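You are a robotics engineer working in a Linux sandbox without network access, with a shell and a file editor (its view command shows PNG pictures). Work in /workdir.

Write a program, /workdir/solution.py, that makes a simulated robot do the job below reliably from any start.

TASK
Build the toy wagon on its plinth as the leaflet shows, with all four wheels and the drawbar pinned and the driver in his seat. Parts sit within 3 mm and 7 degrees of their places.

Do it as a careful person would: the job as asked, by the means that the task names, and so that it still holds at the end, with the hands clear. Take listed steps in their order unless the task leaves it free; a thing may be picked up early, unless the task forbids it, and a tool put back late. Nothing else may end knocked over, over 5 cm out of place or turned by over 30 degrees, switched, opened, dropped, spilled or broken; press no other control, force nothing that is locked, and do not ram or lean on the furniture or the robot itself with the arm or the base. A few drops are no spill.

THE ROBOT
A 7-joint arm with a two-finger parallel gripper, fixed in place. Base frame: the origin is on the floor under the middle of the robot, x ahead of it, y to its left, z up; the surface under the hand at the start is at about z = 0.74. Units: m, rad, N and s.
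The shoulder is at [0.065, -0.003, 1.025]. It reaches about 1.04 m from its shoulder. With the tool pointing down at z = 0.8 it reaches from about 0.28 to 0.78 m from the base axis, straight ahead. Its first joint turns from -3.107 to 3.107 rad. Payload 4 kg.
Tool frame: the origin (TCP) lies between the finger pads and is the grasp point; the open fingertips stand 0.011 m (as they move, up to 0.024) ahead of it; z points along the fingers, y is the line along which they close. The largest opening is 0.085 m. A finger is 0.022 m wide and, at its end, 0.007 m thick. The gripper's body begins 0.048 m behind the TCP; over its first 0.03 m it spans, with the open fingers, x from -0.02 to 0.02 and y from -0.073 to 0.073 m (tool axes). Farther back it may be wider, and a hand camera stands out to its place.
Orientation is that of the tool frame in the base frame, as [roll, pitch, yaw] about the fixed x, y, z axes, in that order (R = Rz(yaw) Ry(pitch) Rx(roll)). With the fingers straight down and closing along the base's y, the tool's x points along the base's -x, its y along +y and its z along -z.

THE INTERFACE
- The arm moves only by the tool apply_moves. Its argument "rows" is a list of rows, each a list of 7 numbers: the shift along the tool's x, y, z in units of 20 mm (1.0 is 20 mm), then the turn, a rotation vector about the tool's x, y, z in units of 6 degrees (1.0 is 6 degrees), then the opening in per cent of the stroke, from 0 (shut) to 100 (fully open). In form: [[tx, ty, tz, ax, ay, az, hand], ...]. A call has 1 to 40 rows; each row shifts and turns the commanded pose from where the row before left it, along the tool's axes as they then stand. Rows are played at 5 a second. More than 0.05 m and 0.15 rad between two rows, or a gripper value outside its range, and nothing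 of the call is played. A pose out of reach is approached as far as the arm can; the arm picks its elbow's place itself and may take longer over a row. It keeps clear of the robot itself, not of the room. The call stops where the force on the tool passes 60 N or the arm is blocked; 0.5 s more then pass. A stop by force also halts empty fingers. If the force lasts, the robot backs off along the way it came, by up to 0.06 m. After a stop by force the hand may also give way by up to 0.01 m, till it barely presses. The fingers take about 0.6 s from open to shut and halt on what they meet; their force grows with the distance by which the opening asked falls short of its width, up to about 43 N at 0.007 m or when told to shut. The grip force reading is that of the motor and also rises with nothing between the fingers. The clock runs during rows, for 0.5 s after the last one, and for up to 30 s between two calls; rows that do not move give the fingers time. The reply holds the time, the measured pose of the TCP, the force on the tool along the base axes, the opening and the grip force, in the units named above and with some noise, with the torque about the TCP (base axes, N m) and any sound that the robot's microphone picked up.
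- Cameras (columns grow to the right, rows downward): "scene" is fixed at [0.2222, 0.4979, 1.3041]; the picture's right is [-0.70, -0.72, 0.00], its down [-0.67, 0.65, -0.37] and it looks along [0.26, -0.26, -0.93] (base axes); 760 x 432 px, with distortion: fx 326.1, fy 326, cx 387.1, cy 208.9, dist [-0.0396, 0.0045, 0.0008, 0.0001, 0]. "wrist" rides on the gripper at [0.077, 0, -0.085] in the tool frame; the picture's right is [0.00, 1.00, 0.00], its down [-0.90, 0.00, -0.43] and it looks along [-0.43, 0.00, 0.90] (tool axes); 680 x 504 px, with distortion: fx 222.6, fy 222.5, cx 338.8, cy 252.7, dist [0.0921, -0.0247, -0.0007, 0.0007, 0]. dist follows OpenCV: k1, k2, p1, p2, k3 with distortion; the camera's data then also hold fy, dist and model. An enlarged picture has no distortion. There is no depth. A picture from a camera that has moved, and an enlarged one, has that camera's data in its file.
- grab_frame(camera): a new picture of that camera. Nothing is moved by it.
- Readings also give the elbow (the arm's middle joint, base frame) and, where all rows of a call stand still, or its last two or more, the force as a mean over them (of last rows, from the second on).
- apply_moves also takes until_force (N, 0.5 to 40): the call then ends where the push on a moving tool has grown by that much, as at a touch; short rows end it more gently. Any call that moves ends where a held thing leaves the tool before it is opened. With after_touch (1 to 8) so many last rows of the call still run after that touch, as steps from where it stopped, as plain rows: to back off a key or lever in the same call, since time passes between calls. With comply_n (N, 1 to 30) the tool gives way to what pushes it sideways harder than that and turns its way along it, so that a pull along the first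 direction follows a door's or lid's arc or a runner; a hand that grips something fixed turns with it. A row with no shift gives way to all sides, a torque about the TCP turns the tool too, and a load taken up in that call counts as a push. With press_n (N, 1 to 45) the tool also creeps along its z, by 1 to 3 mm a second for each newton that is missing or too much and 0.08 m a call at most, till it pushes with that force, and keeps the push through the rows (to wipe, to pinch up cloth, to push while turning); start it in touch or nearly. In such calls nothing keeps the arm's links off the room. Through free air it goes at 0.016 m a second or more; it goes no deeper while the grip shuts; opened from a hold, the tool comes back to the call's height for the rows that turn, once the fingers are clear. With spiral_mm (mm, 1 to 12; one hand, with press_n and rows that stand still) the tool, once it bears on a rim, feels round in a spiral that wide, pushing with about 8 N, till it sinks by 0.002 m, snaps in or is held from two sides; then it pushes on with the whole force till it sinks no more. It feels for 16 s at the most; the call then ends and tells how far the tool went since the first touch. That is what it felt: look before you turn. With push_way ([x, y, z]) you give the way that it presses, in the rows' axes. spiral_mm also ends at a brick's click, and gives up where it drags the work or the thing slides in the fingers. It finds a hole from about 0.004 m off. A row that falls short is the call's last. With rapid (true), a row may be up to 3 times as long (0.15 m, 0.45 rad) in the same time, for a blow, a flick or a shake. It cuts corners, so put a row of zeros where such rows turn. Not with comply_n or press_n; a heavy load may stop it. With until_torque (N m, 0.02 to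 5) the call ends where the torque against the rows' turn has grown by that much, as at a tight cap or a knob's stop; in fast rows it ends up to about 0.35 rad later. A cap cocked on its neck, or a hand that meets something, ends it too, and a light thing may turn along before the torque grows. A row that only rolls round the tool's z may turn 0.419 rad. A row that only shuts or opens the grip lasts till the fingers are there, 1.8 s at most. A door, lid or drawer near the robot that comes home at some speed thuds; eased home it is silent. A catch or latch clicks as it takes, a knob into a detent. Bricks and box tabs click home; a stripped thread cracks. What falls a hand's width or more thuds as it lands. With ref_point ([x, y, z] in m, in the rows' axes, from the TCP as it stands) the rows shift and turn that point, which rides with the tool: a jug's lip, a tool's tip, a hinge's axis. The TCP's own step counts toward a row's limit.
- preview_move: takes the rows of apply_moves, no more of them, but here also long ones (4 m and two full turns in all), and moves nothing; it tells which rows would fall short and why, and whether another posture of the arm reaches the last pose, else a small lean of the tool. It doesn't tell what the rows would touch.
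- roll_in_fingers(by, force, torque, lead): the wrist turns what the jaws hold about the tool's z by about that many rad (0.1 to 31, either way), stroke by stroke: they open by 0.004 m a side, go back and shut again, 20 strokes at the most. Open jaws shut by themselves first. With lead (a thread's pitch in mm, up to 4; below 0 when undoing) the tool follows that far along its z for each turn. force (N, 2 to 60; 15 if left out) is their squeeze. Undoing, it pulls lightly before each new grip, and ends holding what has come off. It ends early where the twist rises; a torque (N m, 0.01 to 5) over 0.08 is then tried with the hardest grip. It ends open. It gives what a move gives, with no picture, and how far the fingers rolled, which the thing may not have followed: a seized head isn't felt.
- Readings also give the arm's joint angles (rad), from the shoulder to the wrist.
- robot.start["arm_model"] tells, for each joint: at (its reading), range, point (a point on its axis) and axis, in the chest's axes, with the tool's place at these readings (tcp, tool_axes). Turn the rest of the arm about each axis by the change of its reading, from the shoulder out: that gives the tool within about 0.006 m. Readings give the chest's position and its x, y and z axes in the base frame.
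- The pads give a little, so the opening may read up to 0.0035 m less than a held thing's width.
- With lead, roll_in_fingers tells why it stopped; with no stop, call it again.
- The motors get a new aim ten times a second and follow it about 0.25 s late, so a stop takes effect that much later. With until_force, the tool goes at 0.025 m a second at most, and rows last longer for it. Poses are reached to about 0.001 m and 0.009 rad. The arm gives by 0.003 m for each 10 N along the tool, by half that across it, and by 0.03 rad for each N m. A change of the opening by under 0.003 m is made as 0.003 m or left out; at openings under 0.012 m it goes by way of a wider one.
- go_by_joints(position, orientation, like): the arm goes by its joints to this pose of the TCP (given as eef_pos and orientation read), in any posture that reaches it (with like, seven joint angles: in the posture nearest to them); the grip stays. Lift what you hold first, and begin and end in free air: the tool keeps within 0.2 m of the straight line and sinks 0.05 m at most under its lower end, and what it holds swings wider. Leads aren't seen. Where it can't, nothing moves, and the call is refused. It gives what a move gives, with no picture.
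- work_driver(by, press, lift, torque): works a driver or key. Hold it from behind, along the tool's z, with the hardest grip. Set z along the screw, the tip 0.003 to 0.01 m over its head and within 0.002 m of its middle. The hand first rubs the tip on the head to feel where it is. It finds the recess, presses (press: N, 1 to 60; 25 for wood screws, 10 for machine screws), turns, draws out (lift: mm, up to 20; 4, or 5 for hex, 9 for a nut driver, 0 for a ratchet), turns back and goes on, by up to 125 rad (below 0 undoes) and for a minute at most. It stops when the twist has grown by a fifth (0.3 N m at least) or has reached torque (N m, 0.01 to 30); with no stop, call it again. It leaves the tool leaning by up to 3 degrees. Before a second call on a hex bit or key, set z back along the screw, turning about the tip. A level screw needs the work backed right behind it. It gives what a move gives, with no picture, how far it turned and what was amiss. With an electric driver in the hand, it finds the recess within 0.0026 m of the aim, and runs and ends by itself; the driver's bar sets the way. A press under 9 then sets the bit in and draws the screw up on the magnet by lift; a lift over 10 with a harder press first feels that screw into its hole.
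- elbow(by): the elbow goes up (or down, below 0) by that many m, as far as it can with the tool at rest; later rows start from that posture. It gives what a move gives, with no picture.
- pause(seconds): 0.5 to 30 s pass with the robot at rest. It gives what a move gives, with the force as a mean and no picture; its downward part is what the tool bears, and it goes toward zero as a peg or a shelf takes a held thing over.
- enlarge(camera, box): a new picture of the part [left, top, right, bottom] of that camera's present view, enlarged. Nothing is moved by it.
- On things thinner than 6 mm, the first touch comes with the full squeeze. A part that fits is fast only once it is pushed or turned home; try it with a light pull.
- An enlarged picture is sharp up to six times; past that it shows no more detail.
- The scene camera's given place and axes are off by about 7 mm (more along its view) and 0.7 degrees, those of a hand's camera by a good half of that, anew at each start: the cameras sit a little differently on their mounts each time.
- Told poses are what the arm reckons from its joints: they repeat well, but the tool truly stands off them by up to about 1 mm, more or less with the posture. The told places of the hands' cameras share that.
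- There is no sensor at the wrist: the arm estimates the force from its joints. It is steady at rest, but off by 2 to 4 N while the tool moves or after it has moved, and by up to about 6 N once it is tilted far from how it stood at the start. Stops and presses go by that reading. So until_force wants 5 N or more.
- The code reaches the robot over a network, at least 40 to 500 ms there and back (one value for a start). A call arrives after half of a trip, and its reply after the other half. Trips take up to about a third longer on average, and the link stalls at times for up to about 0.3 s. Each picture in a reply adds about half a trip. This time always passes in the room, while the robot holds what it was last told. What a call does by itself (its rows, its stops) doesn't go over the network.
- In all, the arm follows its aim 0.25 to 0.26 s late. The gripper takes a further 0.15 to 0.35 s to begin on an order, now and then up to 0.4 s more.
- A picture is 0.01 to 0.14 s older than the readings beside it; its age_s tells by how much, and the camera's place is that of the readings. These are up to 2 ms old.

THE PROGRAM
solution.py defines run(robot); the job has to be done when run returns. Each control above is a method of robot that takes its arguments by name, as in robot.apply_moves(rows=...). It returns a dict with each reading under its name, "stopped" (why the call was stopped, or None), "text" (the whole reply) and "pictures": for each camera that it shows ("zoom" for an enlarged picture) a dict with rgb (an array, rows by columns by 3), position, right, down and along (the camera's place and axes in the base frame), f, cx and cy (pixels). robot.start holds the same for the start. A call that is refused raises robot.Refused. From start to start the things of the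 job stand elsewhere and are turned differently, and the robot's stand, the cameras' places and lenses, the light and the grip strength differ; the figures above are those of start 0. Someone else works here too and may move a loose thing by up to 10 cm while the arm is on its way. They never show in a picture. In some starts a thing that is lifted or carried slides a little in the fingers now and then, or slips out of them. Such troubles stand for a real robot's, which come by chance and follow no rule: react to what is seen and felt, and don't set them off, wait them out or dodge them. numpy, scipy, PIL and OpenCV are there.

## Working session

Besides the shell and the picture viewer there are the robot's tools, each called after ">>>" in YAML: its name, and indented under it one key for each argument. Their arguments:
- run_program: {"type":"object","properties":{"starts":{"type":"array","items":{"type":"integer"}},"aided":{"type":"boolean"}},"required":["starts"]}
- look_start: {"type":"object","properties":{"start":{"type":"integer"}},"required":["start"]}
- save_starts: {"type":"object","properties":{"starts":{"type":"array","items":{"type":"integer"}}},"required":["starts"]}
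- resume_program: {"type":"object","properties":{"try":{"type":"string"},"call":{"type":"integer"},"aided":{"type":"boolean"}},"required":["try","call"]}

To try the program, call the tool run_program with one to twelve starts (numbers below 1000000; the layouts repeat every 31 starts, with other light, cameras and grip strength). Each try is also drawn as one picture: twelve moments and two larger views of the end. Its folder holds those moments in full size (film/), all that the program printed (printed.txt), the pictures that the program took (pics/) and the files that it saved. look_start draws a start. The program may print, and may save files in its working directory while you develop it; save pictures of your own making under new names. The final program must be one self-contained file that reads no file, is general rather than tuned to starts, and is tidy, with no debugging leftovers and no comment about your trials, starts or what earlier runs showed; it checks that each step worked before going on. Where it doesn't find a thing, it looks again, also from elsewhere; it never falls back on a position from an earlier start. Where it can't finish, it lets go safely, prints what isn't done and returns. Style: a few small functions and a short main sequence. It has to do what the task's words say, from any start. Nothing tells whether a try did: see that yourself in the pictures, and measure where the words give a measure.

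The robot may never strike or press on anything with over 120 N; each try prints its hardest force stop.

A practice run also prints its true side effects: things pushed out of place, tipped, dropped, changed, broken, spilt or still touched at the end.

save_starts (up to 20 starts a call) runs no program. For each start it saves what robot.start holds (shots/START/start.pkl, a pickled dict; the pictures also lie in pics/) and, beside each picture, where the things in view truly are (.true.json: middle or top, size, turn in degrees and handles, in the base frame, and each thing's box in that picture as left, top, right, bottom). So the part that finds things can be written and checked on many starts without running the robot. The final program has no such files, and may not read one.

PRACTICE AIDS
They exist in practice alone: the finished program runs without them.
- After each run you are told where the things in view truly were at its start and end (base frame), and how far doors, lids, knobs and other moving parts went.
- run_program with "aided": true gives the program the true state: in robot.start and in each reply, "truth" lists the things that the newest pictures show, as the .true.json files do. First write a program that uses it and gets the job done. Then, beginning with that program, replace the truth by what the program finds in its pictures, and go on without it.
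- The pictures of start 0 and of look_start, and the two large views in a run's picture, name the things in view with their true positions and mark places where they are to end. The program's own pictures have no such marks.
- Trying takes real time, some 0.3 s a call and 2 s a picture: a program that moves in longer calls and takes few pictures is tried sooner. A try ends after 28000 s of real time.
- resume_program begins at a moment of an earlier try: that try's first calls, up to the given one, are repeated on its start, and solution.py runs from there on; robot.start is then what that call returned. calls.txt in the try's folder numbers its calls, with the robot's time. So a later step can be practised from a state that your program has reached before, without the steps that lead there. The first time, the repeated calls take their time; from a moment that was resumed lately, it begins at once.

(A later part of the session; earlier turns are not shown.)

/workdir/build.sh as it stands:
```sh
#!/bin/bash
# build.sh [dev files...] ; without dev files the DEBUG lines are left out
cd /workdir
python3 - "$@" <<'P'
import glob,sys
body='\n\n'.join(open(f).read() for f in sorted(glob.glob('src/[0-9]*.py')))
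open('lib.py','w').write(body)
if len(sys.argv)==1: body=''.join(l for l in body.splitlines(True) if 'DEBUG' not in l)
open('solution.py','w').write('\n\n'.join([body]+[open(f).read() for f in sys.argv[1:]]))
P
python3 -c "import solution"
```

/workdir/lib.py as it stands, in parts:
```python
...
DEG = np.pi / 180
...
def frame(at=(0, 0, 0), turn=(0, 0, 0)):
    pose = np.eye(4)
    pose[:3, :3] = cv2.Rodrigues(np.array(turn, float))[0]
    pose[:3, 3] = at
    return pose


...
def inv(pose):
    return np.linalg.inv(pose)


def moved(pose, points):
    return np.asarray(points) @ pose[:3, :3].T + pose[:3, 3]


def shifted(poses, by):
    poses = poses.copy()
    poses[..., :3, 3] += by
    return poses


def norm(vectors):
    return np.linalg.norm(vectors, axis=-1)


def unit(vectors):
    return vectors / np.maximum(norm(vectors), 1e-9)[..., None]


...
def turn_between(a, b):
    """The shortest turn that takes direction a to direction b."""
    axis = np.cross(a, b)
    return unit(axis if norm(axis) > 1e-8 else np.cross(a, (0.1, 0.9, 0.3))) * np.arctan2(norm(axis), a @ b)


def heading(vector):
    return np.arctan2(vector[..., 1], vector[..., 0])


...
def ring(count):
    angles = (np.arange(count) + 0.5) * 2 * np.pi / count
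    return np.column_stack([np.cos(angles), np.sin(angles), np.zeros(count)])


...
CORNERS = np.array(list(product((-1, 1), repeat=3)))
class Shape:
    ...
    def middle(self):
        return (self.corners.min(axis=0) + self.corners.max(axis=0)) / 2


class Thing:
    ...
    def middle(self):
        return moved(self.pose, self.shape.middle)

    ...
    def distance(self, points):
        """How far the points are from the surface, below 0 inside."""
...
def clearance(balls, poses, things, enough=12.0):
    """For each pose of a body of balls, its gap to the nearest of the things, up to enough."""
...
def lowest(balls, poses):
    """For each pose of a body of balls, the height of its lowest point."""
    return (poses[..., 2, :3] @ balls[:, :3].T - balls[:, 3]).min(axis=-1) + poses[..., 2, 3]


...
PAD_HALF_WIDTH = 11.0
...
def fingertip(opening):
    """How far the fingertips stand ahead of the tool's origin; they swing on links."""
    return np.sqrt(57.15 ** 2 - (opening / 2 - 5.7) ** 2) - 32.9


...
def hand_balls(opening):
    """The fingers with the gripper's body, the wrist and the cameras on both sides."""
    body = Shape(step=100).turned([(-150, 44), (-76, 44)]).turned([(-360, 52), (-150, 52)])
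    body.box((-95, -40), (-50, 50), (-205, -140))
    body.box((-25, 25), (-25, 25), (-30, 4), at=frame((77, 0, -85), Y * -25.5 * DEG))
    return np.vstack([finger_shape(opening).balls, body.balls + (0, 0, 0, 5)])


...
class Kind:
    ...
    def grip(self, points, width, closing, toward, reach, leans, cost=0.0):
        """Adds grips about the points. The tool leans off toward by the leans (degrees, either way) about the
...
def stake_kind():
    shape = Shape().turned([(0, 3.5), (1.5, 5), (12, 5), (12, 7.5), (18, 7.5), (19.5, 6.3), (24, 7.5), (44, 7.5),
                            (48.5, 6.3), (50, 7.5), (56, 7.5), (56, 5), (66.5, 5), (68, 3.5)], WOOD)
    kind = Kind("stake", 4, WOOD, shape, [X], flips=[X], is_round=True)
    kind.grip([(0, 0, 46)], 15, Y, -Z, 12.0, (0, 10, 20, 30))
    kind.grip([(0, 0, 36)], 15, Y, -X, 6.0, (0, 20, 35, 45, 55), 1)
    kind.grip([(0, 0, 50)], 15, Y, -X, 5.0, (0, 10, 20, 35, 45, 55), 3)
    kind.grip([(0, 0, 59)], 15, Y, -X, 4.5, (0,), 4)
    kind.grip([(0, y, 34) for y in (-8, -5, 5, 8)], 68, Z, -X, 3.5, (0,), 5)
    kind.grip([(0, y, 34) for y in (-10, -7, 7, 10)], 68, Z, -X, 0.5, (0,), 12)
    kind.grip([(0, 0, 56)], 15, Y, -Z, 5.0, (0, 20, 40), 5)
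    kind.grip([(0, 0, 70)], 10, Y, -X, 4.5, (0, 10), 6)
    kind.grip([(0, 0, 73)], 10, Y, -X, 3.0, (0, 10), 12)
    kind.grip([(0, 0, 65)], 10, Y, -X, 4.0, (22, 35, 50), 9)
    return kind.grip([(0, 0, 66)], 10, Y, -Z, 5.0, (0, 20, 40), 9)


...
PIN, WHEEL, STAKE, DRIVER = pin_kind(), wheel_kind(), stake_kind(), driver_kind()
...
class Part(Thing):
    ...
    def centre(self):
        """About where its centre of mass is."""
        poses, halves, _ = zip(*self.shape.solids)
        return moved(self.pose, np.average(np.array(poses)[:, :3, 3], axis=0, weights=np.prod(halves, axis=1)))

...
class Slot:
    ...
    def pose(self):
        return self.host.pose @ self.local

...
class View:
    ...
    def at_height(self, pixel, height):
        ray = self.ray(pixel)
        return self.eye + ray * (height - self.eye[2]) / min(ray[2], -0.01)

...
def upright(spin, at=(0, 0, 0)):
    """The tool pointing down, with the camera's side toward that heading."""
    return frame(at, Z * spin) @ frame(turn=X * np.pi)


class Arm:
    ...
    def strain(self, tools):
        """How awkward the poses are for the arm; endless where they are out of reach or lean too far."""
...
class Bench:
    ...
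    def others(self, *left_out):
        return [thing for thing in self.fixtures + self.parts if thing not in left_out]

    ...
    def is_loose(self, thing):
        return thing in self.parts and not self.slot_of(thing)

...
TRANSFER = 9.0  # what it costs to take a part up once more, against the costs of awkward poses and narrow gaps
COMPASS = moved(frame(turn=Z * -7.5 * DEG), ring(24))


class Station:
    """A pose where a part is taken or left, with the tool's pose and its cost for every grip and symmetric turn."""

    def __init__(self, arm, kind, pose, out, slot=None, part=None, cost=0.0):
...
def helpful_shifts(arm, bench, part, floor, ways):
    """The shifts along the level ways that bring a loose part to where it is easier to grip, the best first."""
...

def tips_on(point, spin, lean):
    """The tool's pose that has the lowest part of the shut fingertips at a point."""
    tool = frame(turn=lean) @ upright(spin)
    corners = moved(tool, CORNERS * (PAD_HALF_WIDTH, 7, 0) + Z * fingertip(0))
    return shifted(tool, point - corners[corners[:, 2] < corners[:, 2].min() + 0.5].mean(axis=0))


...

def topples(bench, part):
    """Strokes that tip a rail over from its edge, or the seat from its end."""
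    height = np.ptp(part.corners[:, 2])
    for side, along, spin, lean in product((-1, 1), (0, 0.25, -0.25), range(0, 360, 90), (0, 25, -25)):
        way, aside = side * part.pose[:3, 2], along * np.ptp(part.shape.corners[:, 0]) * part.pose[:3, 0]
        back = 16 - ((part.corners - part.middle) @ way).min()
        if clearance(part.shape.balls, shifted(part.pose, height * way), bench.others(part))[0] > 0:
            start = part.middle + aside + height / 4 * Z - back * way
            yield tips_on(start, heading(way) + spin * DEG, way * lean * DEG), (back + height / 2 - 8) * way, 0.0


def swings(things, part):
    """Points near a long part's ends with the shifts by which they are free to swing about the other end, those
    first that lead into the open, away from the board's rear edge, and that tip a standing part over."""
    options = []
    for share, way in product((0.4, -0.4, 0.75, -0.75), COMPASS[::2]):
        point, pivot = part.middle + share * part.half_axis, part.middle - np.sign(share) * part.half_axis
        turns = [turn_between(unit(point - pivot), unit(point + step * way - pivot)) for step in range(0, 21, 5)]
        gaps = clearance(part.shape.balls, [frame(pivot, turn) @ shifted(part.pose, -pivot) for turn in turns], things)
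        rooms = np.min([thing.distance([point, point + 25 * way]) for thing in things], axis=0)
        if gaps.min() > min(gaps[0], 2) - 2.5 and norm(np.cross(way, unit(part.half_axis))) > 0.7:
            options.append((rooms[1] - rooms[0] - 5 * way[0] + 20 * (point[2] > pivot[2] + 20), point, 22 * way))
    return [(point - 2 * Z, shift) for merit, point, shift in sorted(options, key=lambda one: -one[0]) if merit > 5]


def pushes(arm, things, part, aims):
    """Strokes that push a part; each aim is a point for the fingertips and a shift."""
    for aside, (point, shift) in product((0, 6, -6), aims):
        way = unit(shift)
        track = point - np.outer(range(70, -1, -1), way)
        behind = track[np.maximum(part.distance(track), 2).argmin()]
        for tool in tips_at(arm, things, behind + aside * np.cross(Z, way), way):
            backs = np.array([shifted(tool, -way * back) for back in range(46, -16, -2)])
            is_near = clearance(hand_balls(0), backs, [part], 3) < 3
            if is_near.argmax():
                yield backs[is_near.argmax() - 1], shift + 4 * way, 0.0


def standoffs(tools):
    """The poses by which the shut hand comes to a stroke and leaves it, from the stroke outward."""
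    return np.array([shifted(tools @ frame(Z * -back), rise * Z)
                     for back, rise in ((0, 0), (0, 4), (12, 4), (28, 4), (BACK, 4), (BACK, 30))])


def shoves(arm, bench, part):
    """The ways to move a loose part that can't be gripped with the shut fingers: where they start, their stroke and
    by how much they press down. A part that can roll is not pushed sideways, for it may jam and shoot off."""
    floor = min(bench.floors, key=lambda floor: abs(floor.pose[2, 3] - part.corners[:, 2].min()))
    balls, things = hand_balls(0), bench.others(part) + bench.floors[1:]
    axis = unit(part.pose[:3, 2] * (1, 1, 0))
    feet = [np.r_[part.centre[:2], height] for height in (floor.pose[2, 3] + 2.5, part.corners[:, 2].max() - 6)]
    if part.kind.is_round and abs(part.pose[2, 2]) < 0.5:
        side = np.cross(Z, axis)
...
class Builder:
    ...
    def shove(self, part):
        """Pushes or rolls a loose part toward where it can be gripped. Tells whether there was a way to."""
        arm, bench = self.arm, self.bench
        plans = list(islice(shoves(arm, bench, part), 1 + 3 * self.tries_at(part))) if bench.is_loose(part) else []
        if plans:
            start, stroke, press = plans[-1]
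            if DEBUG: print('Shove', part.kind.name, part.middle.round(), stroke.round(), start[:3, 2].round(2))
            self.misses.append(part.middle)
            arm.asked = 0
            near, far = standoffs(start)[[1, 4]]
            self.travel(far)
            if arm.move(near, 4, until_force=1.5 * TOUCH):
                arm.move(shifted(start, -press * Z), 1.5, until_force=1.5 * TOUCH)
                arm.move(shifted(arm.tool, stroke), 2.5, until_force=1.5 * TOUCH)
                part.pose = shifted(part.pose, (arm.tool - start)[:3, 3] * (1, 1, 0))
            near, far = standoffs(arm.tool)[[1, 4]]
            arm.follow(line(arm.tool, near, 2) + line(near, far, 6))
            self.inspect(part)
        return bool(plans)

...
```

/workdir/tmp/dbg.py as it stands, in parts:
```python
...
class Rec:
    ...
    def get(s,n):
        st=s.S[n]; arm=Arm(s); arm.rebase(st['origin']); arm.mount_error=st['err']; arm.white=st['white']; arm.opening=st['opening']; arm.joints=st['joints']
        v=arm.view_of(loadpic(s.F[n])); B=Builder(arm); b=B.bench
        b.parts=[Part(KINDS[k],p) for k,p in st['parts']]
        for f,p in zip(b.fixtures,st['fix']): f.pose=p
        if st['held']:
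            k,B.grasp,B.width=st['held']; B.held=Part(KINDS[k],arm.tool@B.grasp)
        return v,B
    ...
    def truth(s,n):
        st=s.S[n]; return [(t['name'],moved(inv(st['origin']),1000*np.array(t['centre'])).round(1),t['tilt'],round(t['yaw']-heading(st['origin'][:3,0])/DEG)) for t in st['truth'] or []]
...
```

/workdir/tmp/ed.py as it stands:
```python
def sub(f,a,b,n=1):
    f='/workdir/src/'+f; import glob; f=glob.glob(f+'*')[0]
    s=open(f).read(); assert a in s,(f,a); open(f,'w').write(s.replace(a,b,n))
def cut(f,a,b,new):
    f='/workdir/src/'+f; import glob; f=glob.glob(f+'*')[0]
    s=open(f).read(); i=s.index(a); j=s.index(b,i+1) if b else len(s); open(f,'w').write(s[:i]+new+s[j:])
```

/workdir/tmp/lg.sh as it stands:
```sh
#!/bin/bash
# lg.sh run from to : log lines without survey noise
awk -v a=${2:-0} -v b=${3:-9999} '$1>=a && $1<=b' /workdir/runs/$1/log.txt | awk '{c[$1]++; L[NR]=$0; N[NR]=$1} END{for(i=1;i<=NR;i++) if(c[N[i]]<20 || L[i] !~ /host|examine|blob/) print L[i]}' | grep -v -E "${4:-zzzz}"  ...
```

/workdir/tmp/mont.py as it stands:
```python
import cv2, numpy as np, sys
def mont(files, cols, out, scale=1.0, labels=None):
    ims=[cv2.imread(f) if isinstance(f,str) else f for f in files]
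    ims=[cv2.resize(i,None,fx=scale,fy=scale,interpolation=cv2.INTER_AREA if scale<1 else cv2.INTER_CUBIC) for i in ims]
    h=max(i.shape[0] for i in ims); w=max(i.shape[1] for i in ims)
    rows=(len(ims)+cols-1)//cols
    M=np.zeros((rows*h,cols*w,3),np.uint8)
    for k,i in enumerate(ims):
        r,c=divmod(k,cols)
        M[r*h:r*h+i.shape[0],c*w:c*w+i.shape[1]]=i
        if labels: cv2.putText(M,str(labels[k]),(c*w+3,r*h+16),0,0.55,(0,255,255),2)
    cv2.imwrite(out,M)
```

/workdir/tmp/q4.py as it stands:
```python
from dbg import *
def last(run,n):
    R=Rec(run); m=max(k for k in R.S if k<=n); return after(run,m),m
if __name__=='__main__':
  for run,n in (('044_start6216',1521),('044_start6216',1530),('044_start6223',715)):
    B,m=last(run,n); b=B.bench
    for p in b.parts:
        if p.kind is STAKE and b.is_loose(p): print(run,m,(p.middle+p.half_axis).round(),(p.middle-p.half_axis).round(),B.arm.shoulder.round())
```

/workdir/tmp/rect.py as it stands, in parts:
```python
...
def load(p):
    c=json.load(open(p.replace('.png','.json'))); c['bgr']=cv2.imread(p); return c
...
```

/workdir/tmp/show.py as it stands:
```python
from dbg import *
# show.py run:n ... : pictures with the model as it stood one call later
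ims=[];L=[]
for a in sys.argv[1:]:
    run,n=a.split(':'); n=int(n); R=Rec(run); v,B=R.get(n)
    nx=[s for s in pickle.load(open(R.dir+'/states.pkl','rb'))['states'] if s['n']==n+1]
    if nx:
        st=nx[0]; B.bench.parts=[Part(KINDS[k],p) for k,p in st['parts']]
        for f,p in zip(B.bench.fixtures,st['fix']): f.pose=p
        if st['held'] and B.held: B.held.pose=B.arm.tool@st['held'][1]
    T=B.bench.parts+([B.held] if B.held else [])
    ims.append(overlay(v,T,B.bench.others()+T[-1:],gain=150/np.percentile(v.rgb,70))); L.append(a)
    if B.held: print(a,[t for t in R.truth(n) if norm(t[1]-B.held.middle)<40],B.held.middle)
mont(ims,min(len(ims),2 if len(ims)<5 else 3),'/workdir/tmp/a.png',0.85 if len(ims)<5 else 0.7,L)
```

```bash
cd /workdir && export OMP_NUM_THREADS=1 && python3 - <<'P'
import sys; sys.path.insert(0,'tmp')
from ed import *
sub('25',"""    kind.grip([(0, 0, 59)], 15""","""    kind.grip([(0, 0, z) for z in (34, 38, 43)], 15, Y, -X, 3.5, (0, 10, 20), 10)
    kind.grip([(0, 0, 59)], 15""")
cut('60',"def tips_on(","def topples(",'''def tips_on(point, tools, facing=Z):
    """The tools, shifted so that the shut fingertips touch a surface that faces that way at a point."""
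    corners = (CORNERS * (PAD_HALF_WIDTH, 7, 0) + Z * fingertip(0)) @ np.swapaxes(tools[..., :3, :3], -1, -2)
    heights = corners @ facing[:, None]
    foremost = np.mean(corners, axis=-2, where=heights < heights.min(axis=-2, keepdims=True) + 0.5)
    return shifted(tools, point - foremost - tools[..., :3, 3])


def tips_at(arm, things, point, way, facing=Z):
    """The poses in which the shut fingertips get to a point, those first that stand easily and square to the way."""
    tools = tips_on(point, POINTINGS, facing)
    costs = arm.strain(shifted(tools, 60 * Z)) + 4 * np.abs(way @ tools[:, :3, :2]).min(axis=1)
    tools = tools[np.argsort(costs)[:np.sum(costs < 12)]]
    return tools[clearance(hand_balls(0), tools, things, 2) > 1]


def rolls(arm, things, part, shifts):
    """Strokes that roll a lying or leaning round part under the fingertips; it goes half as far as they do."""
    solids = sorted(part.shape.solids, key=lambda solid: -solid[1].prod())
    radius, facing = solids[0][1][0], unit(Z - part.pose[2, 2] * part.pose[:3, 2])
    tops = [(part.pose @ pose)[:3, 3] + radius * facing for pose, half, _ in solids if half[0] == radius]
    tops.sort(key=lambda top: top[2] > part.middle[2])
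    for shift in shifts:
        way = unit(shift)
        for top, lead, lean, flip in product(tops, (8, 2, -3), (0, 15, -15, 30, -30, 45, -45), (0, np.pi)):
            tool = frame(turn=way * lean * DEG) @ upright(heading(way) + flip)
            yield tips_on(top - lead * way, tool, facing), way * 2 * min(lead + 8, norm(shift)), -3.5 * facing
        for top, lead in product(tops, (2, -1)):
            for start in tips_at(arm, things, top - lead * way, way, facing):
                yield start, way * 14, -3.5 * facing


''')
sub('60',"""            yield tips_on(start, heading(way) + spin * DEG, way * lean * DEG), (back + height / 2 - 8) * way, 0.0
""","""            tool = frame(turn=way * lean * DEG) @ upright(heading(way) + spin * DEG)
            yield tips_on(start, tool), (back + height / 2 - 8) * way, 0 * Z
""")
sub('60',"shift + 4 * way, 0.0","shift + 4 * way, 0 * Z")
sub('60',"""ring(24))


class Station""","""ring(24))
LEANS = [0 * Z] + [way * angle * DEG for angle in (10, 22, 35, 50) for way in COMPASS[::2]]
POINTINGS = np.array([frame(turn=lean) @ upright(spin * DEG) for lean in LEANS for spin in range(0, 360, 30)])


class Station""")
sub('60',"norm(np.cross(way, unit(part.half_axis))) > 0.7:","rooms[1] > 12 and abs(way @ unit(part.half_axis)) < 0.7:")
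cut('60',"def shoves(",None,'''def strokes(arm, bench, part, things):
    """The strokes that may bring a part into the open: where the shut fingers start, their way and their press.
    A part that can roll is not pushed sideways, for it may jam and shoot off."""
    floor = min(bench.floors, key=lambda floor: abs(floor.pose[2, 3] - part.corners[:, 2].min()))
    feet = [np.r_[part.centre[:2], height] for height in (floor.pose[2, 3] + 2.5, part.corners[:, 2].max() - 6)]
    turns, side = swings(things, part), unit(np.cross(Z, part.pose[:3, 2]))
    if not part.kind.is_round:
        yield from topples(bench, part) if abs(part.pose[2, 1]) > 0.9 else ()
        yield from pushes(arm, things, part, [*product(feet, helpful_shifts(arm, bench, part, floor, COMPASS)), *turns])
        return
    if abs(part.pose[2, 2]) < 0.5:
        yield from rolls(arm, things, part, helpful_shifts(arm, bench, part, floor, (side, -side)))
        along = helpful_shifts(arm, bench, part, floor, np.cross((side, -side), Z))
        yield from pushes(arm, things, part, product(feet, along))
    else:
        yield from pushes(arm, things, part, turns)
    yield from rolls(arm, things, part, [side * (side @ shift) for _, shift in turns if abs(side @ shift) > 15][:1])


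def shoves(arm, bench, part):
    """The strokes at a part for which there is room, then those that can go part of their way."""
    balls, things, cut_short = hand_balls(0), bench.others(part) + bench.floors[1:], []
    for start, stroke, press in strokes(arm, bench, part, things):
        path = standoffs(np.array([shifted(start, stroke * share) for share in np.linspace(0, 1, 9)]))
        if clearance(balls, path[:, 0], things, 2).min() > 1 and clearance(balls, path[1:, 0], [part], 2).min() > 1.5:
            is_free = (clearance(balls, path, things, 2).reshape(len(path), -1) > 1) & (arm.strain(path) < 12)
            count = np.minimum.accumulate(is_free.all(axis=0)).sum()
            if count > 1 and clearance(balls, path[0, :count - 1], [part]).min() < norm(press) - 2:
                if count == 9:
                    yield start, stroke, press
                else:
                    cut_short.append((start, stroke * (count - 1) / 8, press))
    yield from sorted((plan for plan in cut_short if norm(plan[1]) > 14), key=lambda plan: -norm(plan[1]))
''')
sub('70',"shifted(start, -press * Z)","shifted(start, press)")
P
./build.sh; cd tmp; python3 - <<'P'
from q4 import *
out=[]
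for run,n in (('044_start6216',1521),('044_start6216',1530),('044_start6223',715)):
    B,m=last(run,n); b=B.bench
    p=[p for p in b.parts if p.kind is STAKE and b.is_loose(p)][0]
    for sx,sy in ((1,1),(1,-1),(-1,1),(-1,-1)):
        a=p.pose[:3,2]*(sx,sy,1); out.append(frame(p.pose[:3,3]*(sx,sy,1),turn_between(Z,a)))
out+= [frame((42,75,-63)),frame((-42,-75,-63)),frame((0,51,-63)),frame((25,-51,-63))]
pickle.dump(out,open('../data/drops12.pkl','wb'))
P
python3 mc5.py 12 16; python3 -c "
import pickle; print([r[1] for r in pickle.load(open('/workdir/data/mc5_12.pkl','rb'))])"
```

```text
12 stake t:8 st:1 sst:1 ssut:1 79s
  FAIL 5 1:[28,51,-30][2,-1,10]ssussusss 2:[-24,-54,-32][-4,3,9]ssusss 5:[29,48,-34][-6,1,-8]uu 6:[-29,-48,-34][6,-1,-8]u 7:[-26,49,-34][6,1,-8]su
['st', 'ssussusss', 'ssusss', 'sst', 'ssut', 'uu', 'u', 'su', 't', 't', 't', 't', 't', 't', 't', 't']
```

```bash
cd /workdir && export OMP_NUM_THREADS=1 && python3 - <<'P'
import sys; sys.path.insert(0,'tmp')
from ed import *
cut('60',"def swings(","def pushes(",'''def swings(things, part):
    """Points near a long part's ends, with the shifts by which they are free to swing about the other end: first
    those that tip it over or lead into the open, away from the board's rear edge, then those that stand it up."""
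    options, balls = [], part.shape.balls
    for share, way in product((0.4, -0.4, 0.75, -0.75, 0.95, -0.95), COMPASS[::2]):
        point, pivot = part.middle + share * part.half_axis, part.middle - np.sign(share) * part.half_axis
        turns = [turn_between(unit(point - pivot), unit(point + step * way - pivot)) for step in range(0, 21, 5)]
        poses = np.array([frame(pivot, turn) @ shifted(part.pose, -pivot) for turn in turns])
        rises = np.maximum(lowest(balls, part.pose) - lowest(balls, poses), 0)
        gaps = clearance(balls, shifted(poses, np.outer(rises, Z)), things)
        before, after = np.min([thing.distance([point + 20 * Z, point + 20 * Z + 25 * way]) for thing in things], axis=0)
        merit = after - before - 5 * way[0] + 20 * (point[2] > pivot[2] + 20)
        is_useful = (after > before + 2 and merit > 5) or rises[-1] > 4
        if is_useful and gaps.min() > min(gaps[0], 2) - 2.5 and abs(way @ unit(part.half_axis)) < 0.8:
            options.append((merit, point - 2 * Z * (point[2] > part.corners[:, 2].min() + 4), 22 * way))
    return [option[1:] for option in sorted(options, key=lambda option: -option[0])]


''')
sub('60',"""        before, after = np.min([thing.distance([point + 20 * Z, point + 20 * Z + 25 * way]) for thing in things], axis=0)
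""","""        before, after = np.min([wall.distance([point, point + 25 * way]) for wall in walls], axis=0)
""")
sub('60',"""    options, balls = [], part.shape.balls
""","""    options, balls, foot = [], part.shape.balls, part.corners[:, 2].min()
    walls = [thing for thing in things if thing.corners[:, 2].max() > foot + 4]
""")
sub('60',"np.maximum(lowest(balls, part.pose) - lowest(balls, poses), 0)","np.maximum(foot - lowest(balls, poses), 0)")
sub('60',"(point[2] > part.corners[:, 2].min() + 4)","(point[2] > foot + 4)")
P
./build.sh; cd tmp; python3 mc5.py 12 8; python3 -c "
import pickle; print([r[1] for r in pickle.load(open('/workdir/data/mc5_12.pkl','rb'))])"
```

```text
12 stake sst:2 sssust:1 st:1 SSst:1 Ssst:1 76s
  FAIL 2 4:[28,-50,-32][-7,-1,-7]Suu 5:[28,50,-31][-7,1,-7]Suu
['sssust', 'sst', 'sst', 'st', 'Suu', 'Suu', 'SSst', 'Ssst']
```

```bash
cd /workdir/tmp && export OMP_NUM_THREADS=1 && cat > q5.py <<'P'
from dbg import *
# q5.py run from to word : pictures and the true loose things
run,a,b,word=sys.argv[1:5]; R=Rec(run); out=[]; last=None
for n in R.S:
    if int(a)<=n<=int(b):
        v,B=R.get(n); out.append(f'{n}:{v.at_height(v.size/2,-30)[:2].round().astype(int).tolist()}'.replace(' ',''))
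        T=[(t[1].round().tolist(),round(t[2]),t[3]) for t in R.truth(n) if word in t[0] and not any(norm(t[1]-Part(s.kind,s.pose).middle)<3 for s in B.bench.places+B.bench.holders)]
        if T and T!=last: out.append(str(T)); last=T
print(run,' '.join(out))
P
python3 q5.py 044_start6219 959 1040 stake; python3 q5.py 044_start6205 1204 1293 stake; python3 q5.py 044_start6202 1269 1331 driver; python3 q5.py 044_start6213 1046 1110 driver; ./lg.sh 044_start6202 718 830 'host|track' | grep -E "examine (wheel|linch).*( 0\.[0-4][0-9]?|0\.0)$|STEP|Setb" | grep -v -E "195\.|-130\." | cut -c1-120 | head -20
```

```text
044_start6219 962:[-39,-316] [([-20.0, -16.0, 34.0], 0, -132)] 964:[-38,-104] 966:[-39,106] 968:[-38,313] 971:[134,-173] 973:[114,-184] 975:[-7,-20] 977:[-24,-29] 979:[-43,0] 981:[-44,-1] 984:[-13,-32] 986:[-31,-1] 988:[11,-356] 990:[13,-118] 992:[11,118] 995:[12,355] 998:[144,-97] 1000:[119,-111] 1002:[-32,-27] 1004:[-15,-17] 1006:[-116,-5] 1009:[-116,10] 1012:[-13,64] 1015:[1,73] 1017:[8,-48] 1019:[-7,-47] 1021:[94,50] 1023:[105,50] 1025:[106,-51] 1027:[95,-51] 1029:[46,303] 1031:[56,322] 1033:[-84,307] 1035:[-94,289] 1037:[-107,-298] 1040:[-92,-298]
044_start6205 1204:[-19,-26] [([-8.0, -38.0, 34.0], 0, -12)] 1206:[-30,-316] 1208:[-30,-106] 1210:[-30,103] 1212:[-32,313] 1214:[-56,15] 1216:[-54,-13] 1218:[4,-22] 1220:[-21,-37] 1222:[-8,-16] 1224:[7,-7] 1226:[20,-354] 1228:[19,-120] 1230:[20,117] 1233:[20,354] 1236:[126,-95] 1238:[107,-107] 1240:[19,-355] 1243:[20,-120] 1246:[19,118] 1249:[21,355] 1252:[126,-95] 1254:[107,-106] 1256:[3,-37] 1258:[-11,-46] 1260:[-117,7] 1264:[-116,-8] 1267:[-7,47] 1269:[7,47] 1271:[7,-72] 1273:[-7,-73] [([29.0, -39.0, 8.0], 90, -91)] 1275:[105,54] 1277:[113,39] 1279:[113,-39] 1281:[105,-54] 1283:[57,319] 1285:[46,336] 1287:[-94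,321] 1289:[-84,304] 1291:[-96,-278] 1293:[-105,-294]
044_start6202 1271:[-33,317] 1273:[-34,107] 1275:[-33,-102] 1277:[-34,-311] 1279:[-46,-9] 1281:[-48,9] 1283:[-9,12] 1285:[-10,47] 1287:[18,-353] 1289:[17,-113] 1291:[17,121] 1293:[16,357] 1295:[24,-562] 1297:[30,-591] 1299:[-117,-8] 1302:[-117,8] 1305:[-14,65] 1307:[0,73] 1309:[8,-47] 1311:[-8,-47] 1313:[99,54] 1315:[114,46] 1317:[115,-46] 1319:[100,-53] 1321:[54,313] 1323:[53,328] 1325:[-87,313] 1327:[-86,298] 1329:[-82,-291] 1331:[-100,-302]
044_start6213 1048:[-37,-315] 1051:[-39,-106] 1054:[-37,104] 1057:[-38,316] 1060:[-37,-3] 1062:[-38,-4] 1065:[-11,7] 1067:[-11,44] 1069:[5,-12] 1071:[-13,-1] 1073:[-74,-3] 1081:[-148,-153] 1088:[-153,-151] 1090:[9,-33] 1103:[-10,12]
 718 Setback: things have moved at the stake
 737 examine wheel [60. -61. -28.] [-0.5 0.4 2.6] 0.22
 741 examine wheel [60. -61. -28.] [-0.7 2.8 2.9] 0.4
 745 examine linchpin [61. -77. -48.] [16.8 2.7 5.4] 0.49
 793 STEP 0 wheel
 804 STEP 1 wheel
```

```bash
cd /workdir/tmp && export OMP_NUM_THREADS=1 && python3 show.py 044_start6219:964 044_start6219:975 044_start6219:984 044_start6202:1283 044_start6202:1279 044_start6202:741; ./lg.sh 044_start6219 968 987 'host|track|examine' | cut -c1-100 | head -24
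```

```text
 968 wood [116. -166.8 -59.6] [0.13 -0.97 -0.21] 0.58
 973 wood [122.5 -160.2 -62.8] [-0.08 -0.97 0.22] 0.24
 977 blob stake [37.3 -27.7 6.6] [1. -0.01 -0.07] 0.02
 977 wood [-25.1 -16. 12.3] [0.97 -0.16 0.19] 0.28
 981 STEP 13 stake
 981 route 9.5 [([-19, -16, 68], 7, [-8, -28, -12])]
 986 blob stake [-6.5 -18.1 7.3] [1. -0. 0.] 0.09
 986 blob stake [39.4 -34.6 10.4] [0.99 -0.01 -0.11] 0.05
 986 wood [-40.2 -4.9 7.5] [0.81 -0.59 0. ] 0.25
 986 STEP 13 stake
```

View /workdir/tmp/a.png

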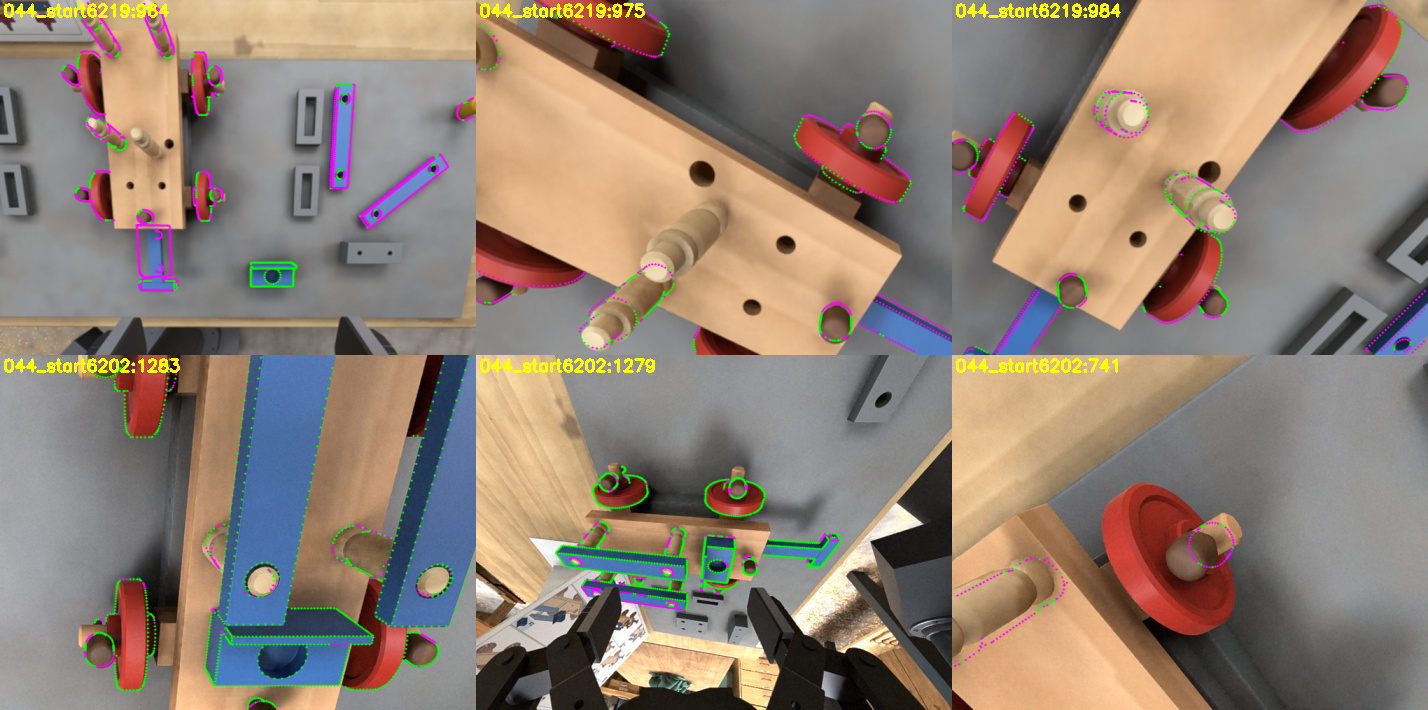

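```bash
cd /workdir/tmp && export OMP_NUM_THREADS=1 && cat > q6.py <<'P'
from dbg import *
# q6.py run word from to : changes of the true place
run,word,a,b=sys.argv[1:5]; d=pickle.load(open(f'/workdir/runs/{run}/states.pkl','rb')); seen=[]
for st in d['states']:
    if int(a)<=st['n']<=int(b):
        for t in st['truth'] or []:
            c=moved(inv(st['origin']),1000*np.array(t['centre']))
            if word in t['name'] and not any(norm(c-q)<(float(sys.argv[5]) if len(sys.argv)>5 else 0.7) for q in seen):
                seen.append(c); print(st['n'],c.round(1),round(t['tilt'],1),round(t['yaw']-heading(st['origin'][:3,0])/DEG,1),end=' | ')
print()
P
python3 q6.py 044_start6202 chassis 640 1581; python3 q6.py 044_start6202 board 640 1581; python3 q6.py 044_start6202 driver 1250 1581;  python3 q6.py 044_start6202 stake 660 730 3; ./lg.sh 044_start6202 700 745 'track|blob' | grep -v -E "195\.|-130\.|3[04][05]\. " | cut -c1-110 | tail -32
```

```text
660 [-43.3 345.2 -26.3] 0 -89.4 | 660 [  1.4 345.3 -26.3] 0 -89.4 | 660 [-43.2 300.5 -26.3] 0 -89.4 | 660 [81.2 29.2 21.7] 0 -119.4 | 661 [-42.5 299.8  -0.3] 0 -89.4 | 662 [ 96.6 -10.3  48.7] 9 -126.4 | 663 [ 67.5 -28.6   6.7] 90 -59.4 | 689 [  2.2 345.9   0.7] 0 -89.4 | 690 [ 81.8 -26.9  60.7] 1 -89.4 | 691 [ 81.8 -26.9  38.7] 1 -89.4 | 691 [ 59.  -18.7   7.7] 90 -52.4 | 692 [ 55.3 -12.8   7.7] 90 -52.4 | 693 [46.3 -0.7  7.7] 90 127.6 | 695 [ 84.  -26.3  33.7] 1 -89.4 | 697 [ 84.  -26.3  29.7] 5 -88.4 | 697 [79.8 29.3 24.7] 1 -119.4 | 698 [ 81.3 -24.7  41.7] 4 -88.4 | 698 [-20.6  78.9 -34.3] 39 125.6 | 698 [77.9 33.  31.7] 6 -119.4 | 702 [ 83.9 -27.8  42.7] 6 -87.4 | 702 [-20.8  76.1 -35.3] 40 -213.4 | 702 [79.9 30.7 28.7] 8 -120.4 | 703 [-19.6  65.4 -46.3] 67 -211.4 | 705 [ 86.1 -27.2  39.7] 8 -86.4 | 706 [ 86.7 -28.   35.7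] 8 -85.4 | 707 [80.8 32.8 25.7] 4 -119.4 | 708 [ 83.7 -30.6  27.7] 5 -78.4 | 708 [81.4 22.8 31.7] 5 -120.4 | 709 [ 81.2 -26.1  31.7] 1 -79.4 | 711 [ 80.8 -21.1  30.7] 8 -78.4 | 
 702 host [1.5 -1.1 -0. ] -0.66 0.2
 703 host [-1.5 -1.1 0. ] 1.76 0.15
 706 stopped: row 10: force
 706 pushed [12. 3.5 0.5] of 12 [-0.3 0.4 2. ]
 708 pushed [2.9 3.2 0.4] of 12 [0.4 1.2 6.6]
 712 host [-2. 2.2 0. ] -0.79 0.47
 712 examine stake [83. -27. -12.] [7.6 2.1 7.9] 0.93
 716 host [-0.2 1.9 0. ] -0.86 0.51
 716 examine stake [81. -27. -12.] [8.6 1.6 7.5] 0.88
 716 STEP 11 stake
 716 route 9.1 [([81, -26, -3], 7, [81, -27, -12])]
 718 host [-1.1 2.1 -0. ] -0.86 0.43
 718 examine stake [81. -27. -12.] [7.2 0.8 7.5] 0.88
 718 Setback: things have moved at the stake
 732 host [-0.3 2. 0. ] -0.12 0.36
 732 examine wheel [63. 61. -28.] [-1.2 3. 8.2] 0.9
 737 host [-0.6 0.9 0. ] -0.89 0.51
 737 examine wheel [62. 60. -28.] [-1.2 1.1 7.6] 0.96
 737 host [-0.3 2.1 0. ] -0.14 0.35
 737 examine wheel [60. -61. -28.] [-0.5 0.4 2.6] 0.22
 741 host [-0.4 0.8 -0. ] -0.67 0.36
 741 examine wheel [60. -61. -28.] [-0.7 2.8 2.9] 0.4
 741 host [-0.3 2.1 0. ] -0.14 0.33
 741 examine wheel [-62. 62. -28.] [-0.4 3.2 8.2] 0.93
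 745 host [-0.2 1.2 0. ] -0.78 0.52
 745 examine wheel [-61. 63. -28.] [-1.7 1.2 7.7] 0.93
 745 host [-0.4 2. 0. ] -0.16 0.34
 745 examine wheel [-63. -58. -28.] [-0.2 0.9 4. ] 0.6
 745 host [-0.4 2. 0. ] -0.16 0.34
 745 examine linchpin [63. 78. -48.] [-1.4 1. 1.2] 0.62
 745 host [-0.4 2. 0. ] -0.17 0.34
 745 examine linchpin [61. -77. -48.] [16.8 2.7 5.4] 0.49
```

```bash
cd /workdir && wc -l src/*.py && cat build.sh
```

```text
   104 src/10_geometry.py
   174 src/20_shapes.py
   219 src/25_kit.py
   230 src/30_vision.py
   162 src/40_arm.py
    68 src/45_wagon.py
   310 src/50_bench.py
   317 src/60_plan.py
   505 src/70_work.py
     2 src/dev_drop.py
     6 src/dev_late.py
    92 src/dev_log.py
     2 src/dev_near.py
    15 src/dev_push.py
    19 src/dev_survey.py
     2 src/dev_x.py
  2227 total
#!/bin/bash
# build.sh [dev files...] ; without dev files the DEBUG lines are left out
cd /workdir
python3 - "$@" <<'P'
import glob,sys
body='\n\n'.join(open(f).read() for f in sorted(glob.glob('src/[0-9]*.py')))
open('lib.py','w').write(body)
if len(sys.argv)==1: body=''.join(l for l in body.splitlines(True) if 'DEBUG' not in l)
open('solution.py','w').write('\n\n'.join([body]+[open(f).read() for f in sys.argv[1:]]))
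P
python3 -c "import solution"
mat u-230..115 v+-440 top 752; table 740, edge u=-250; leaflet foot u=137, v 80..430
truth lists max 16 things. pins creep on mat. someone moves parts (seat tipped after move)
```

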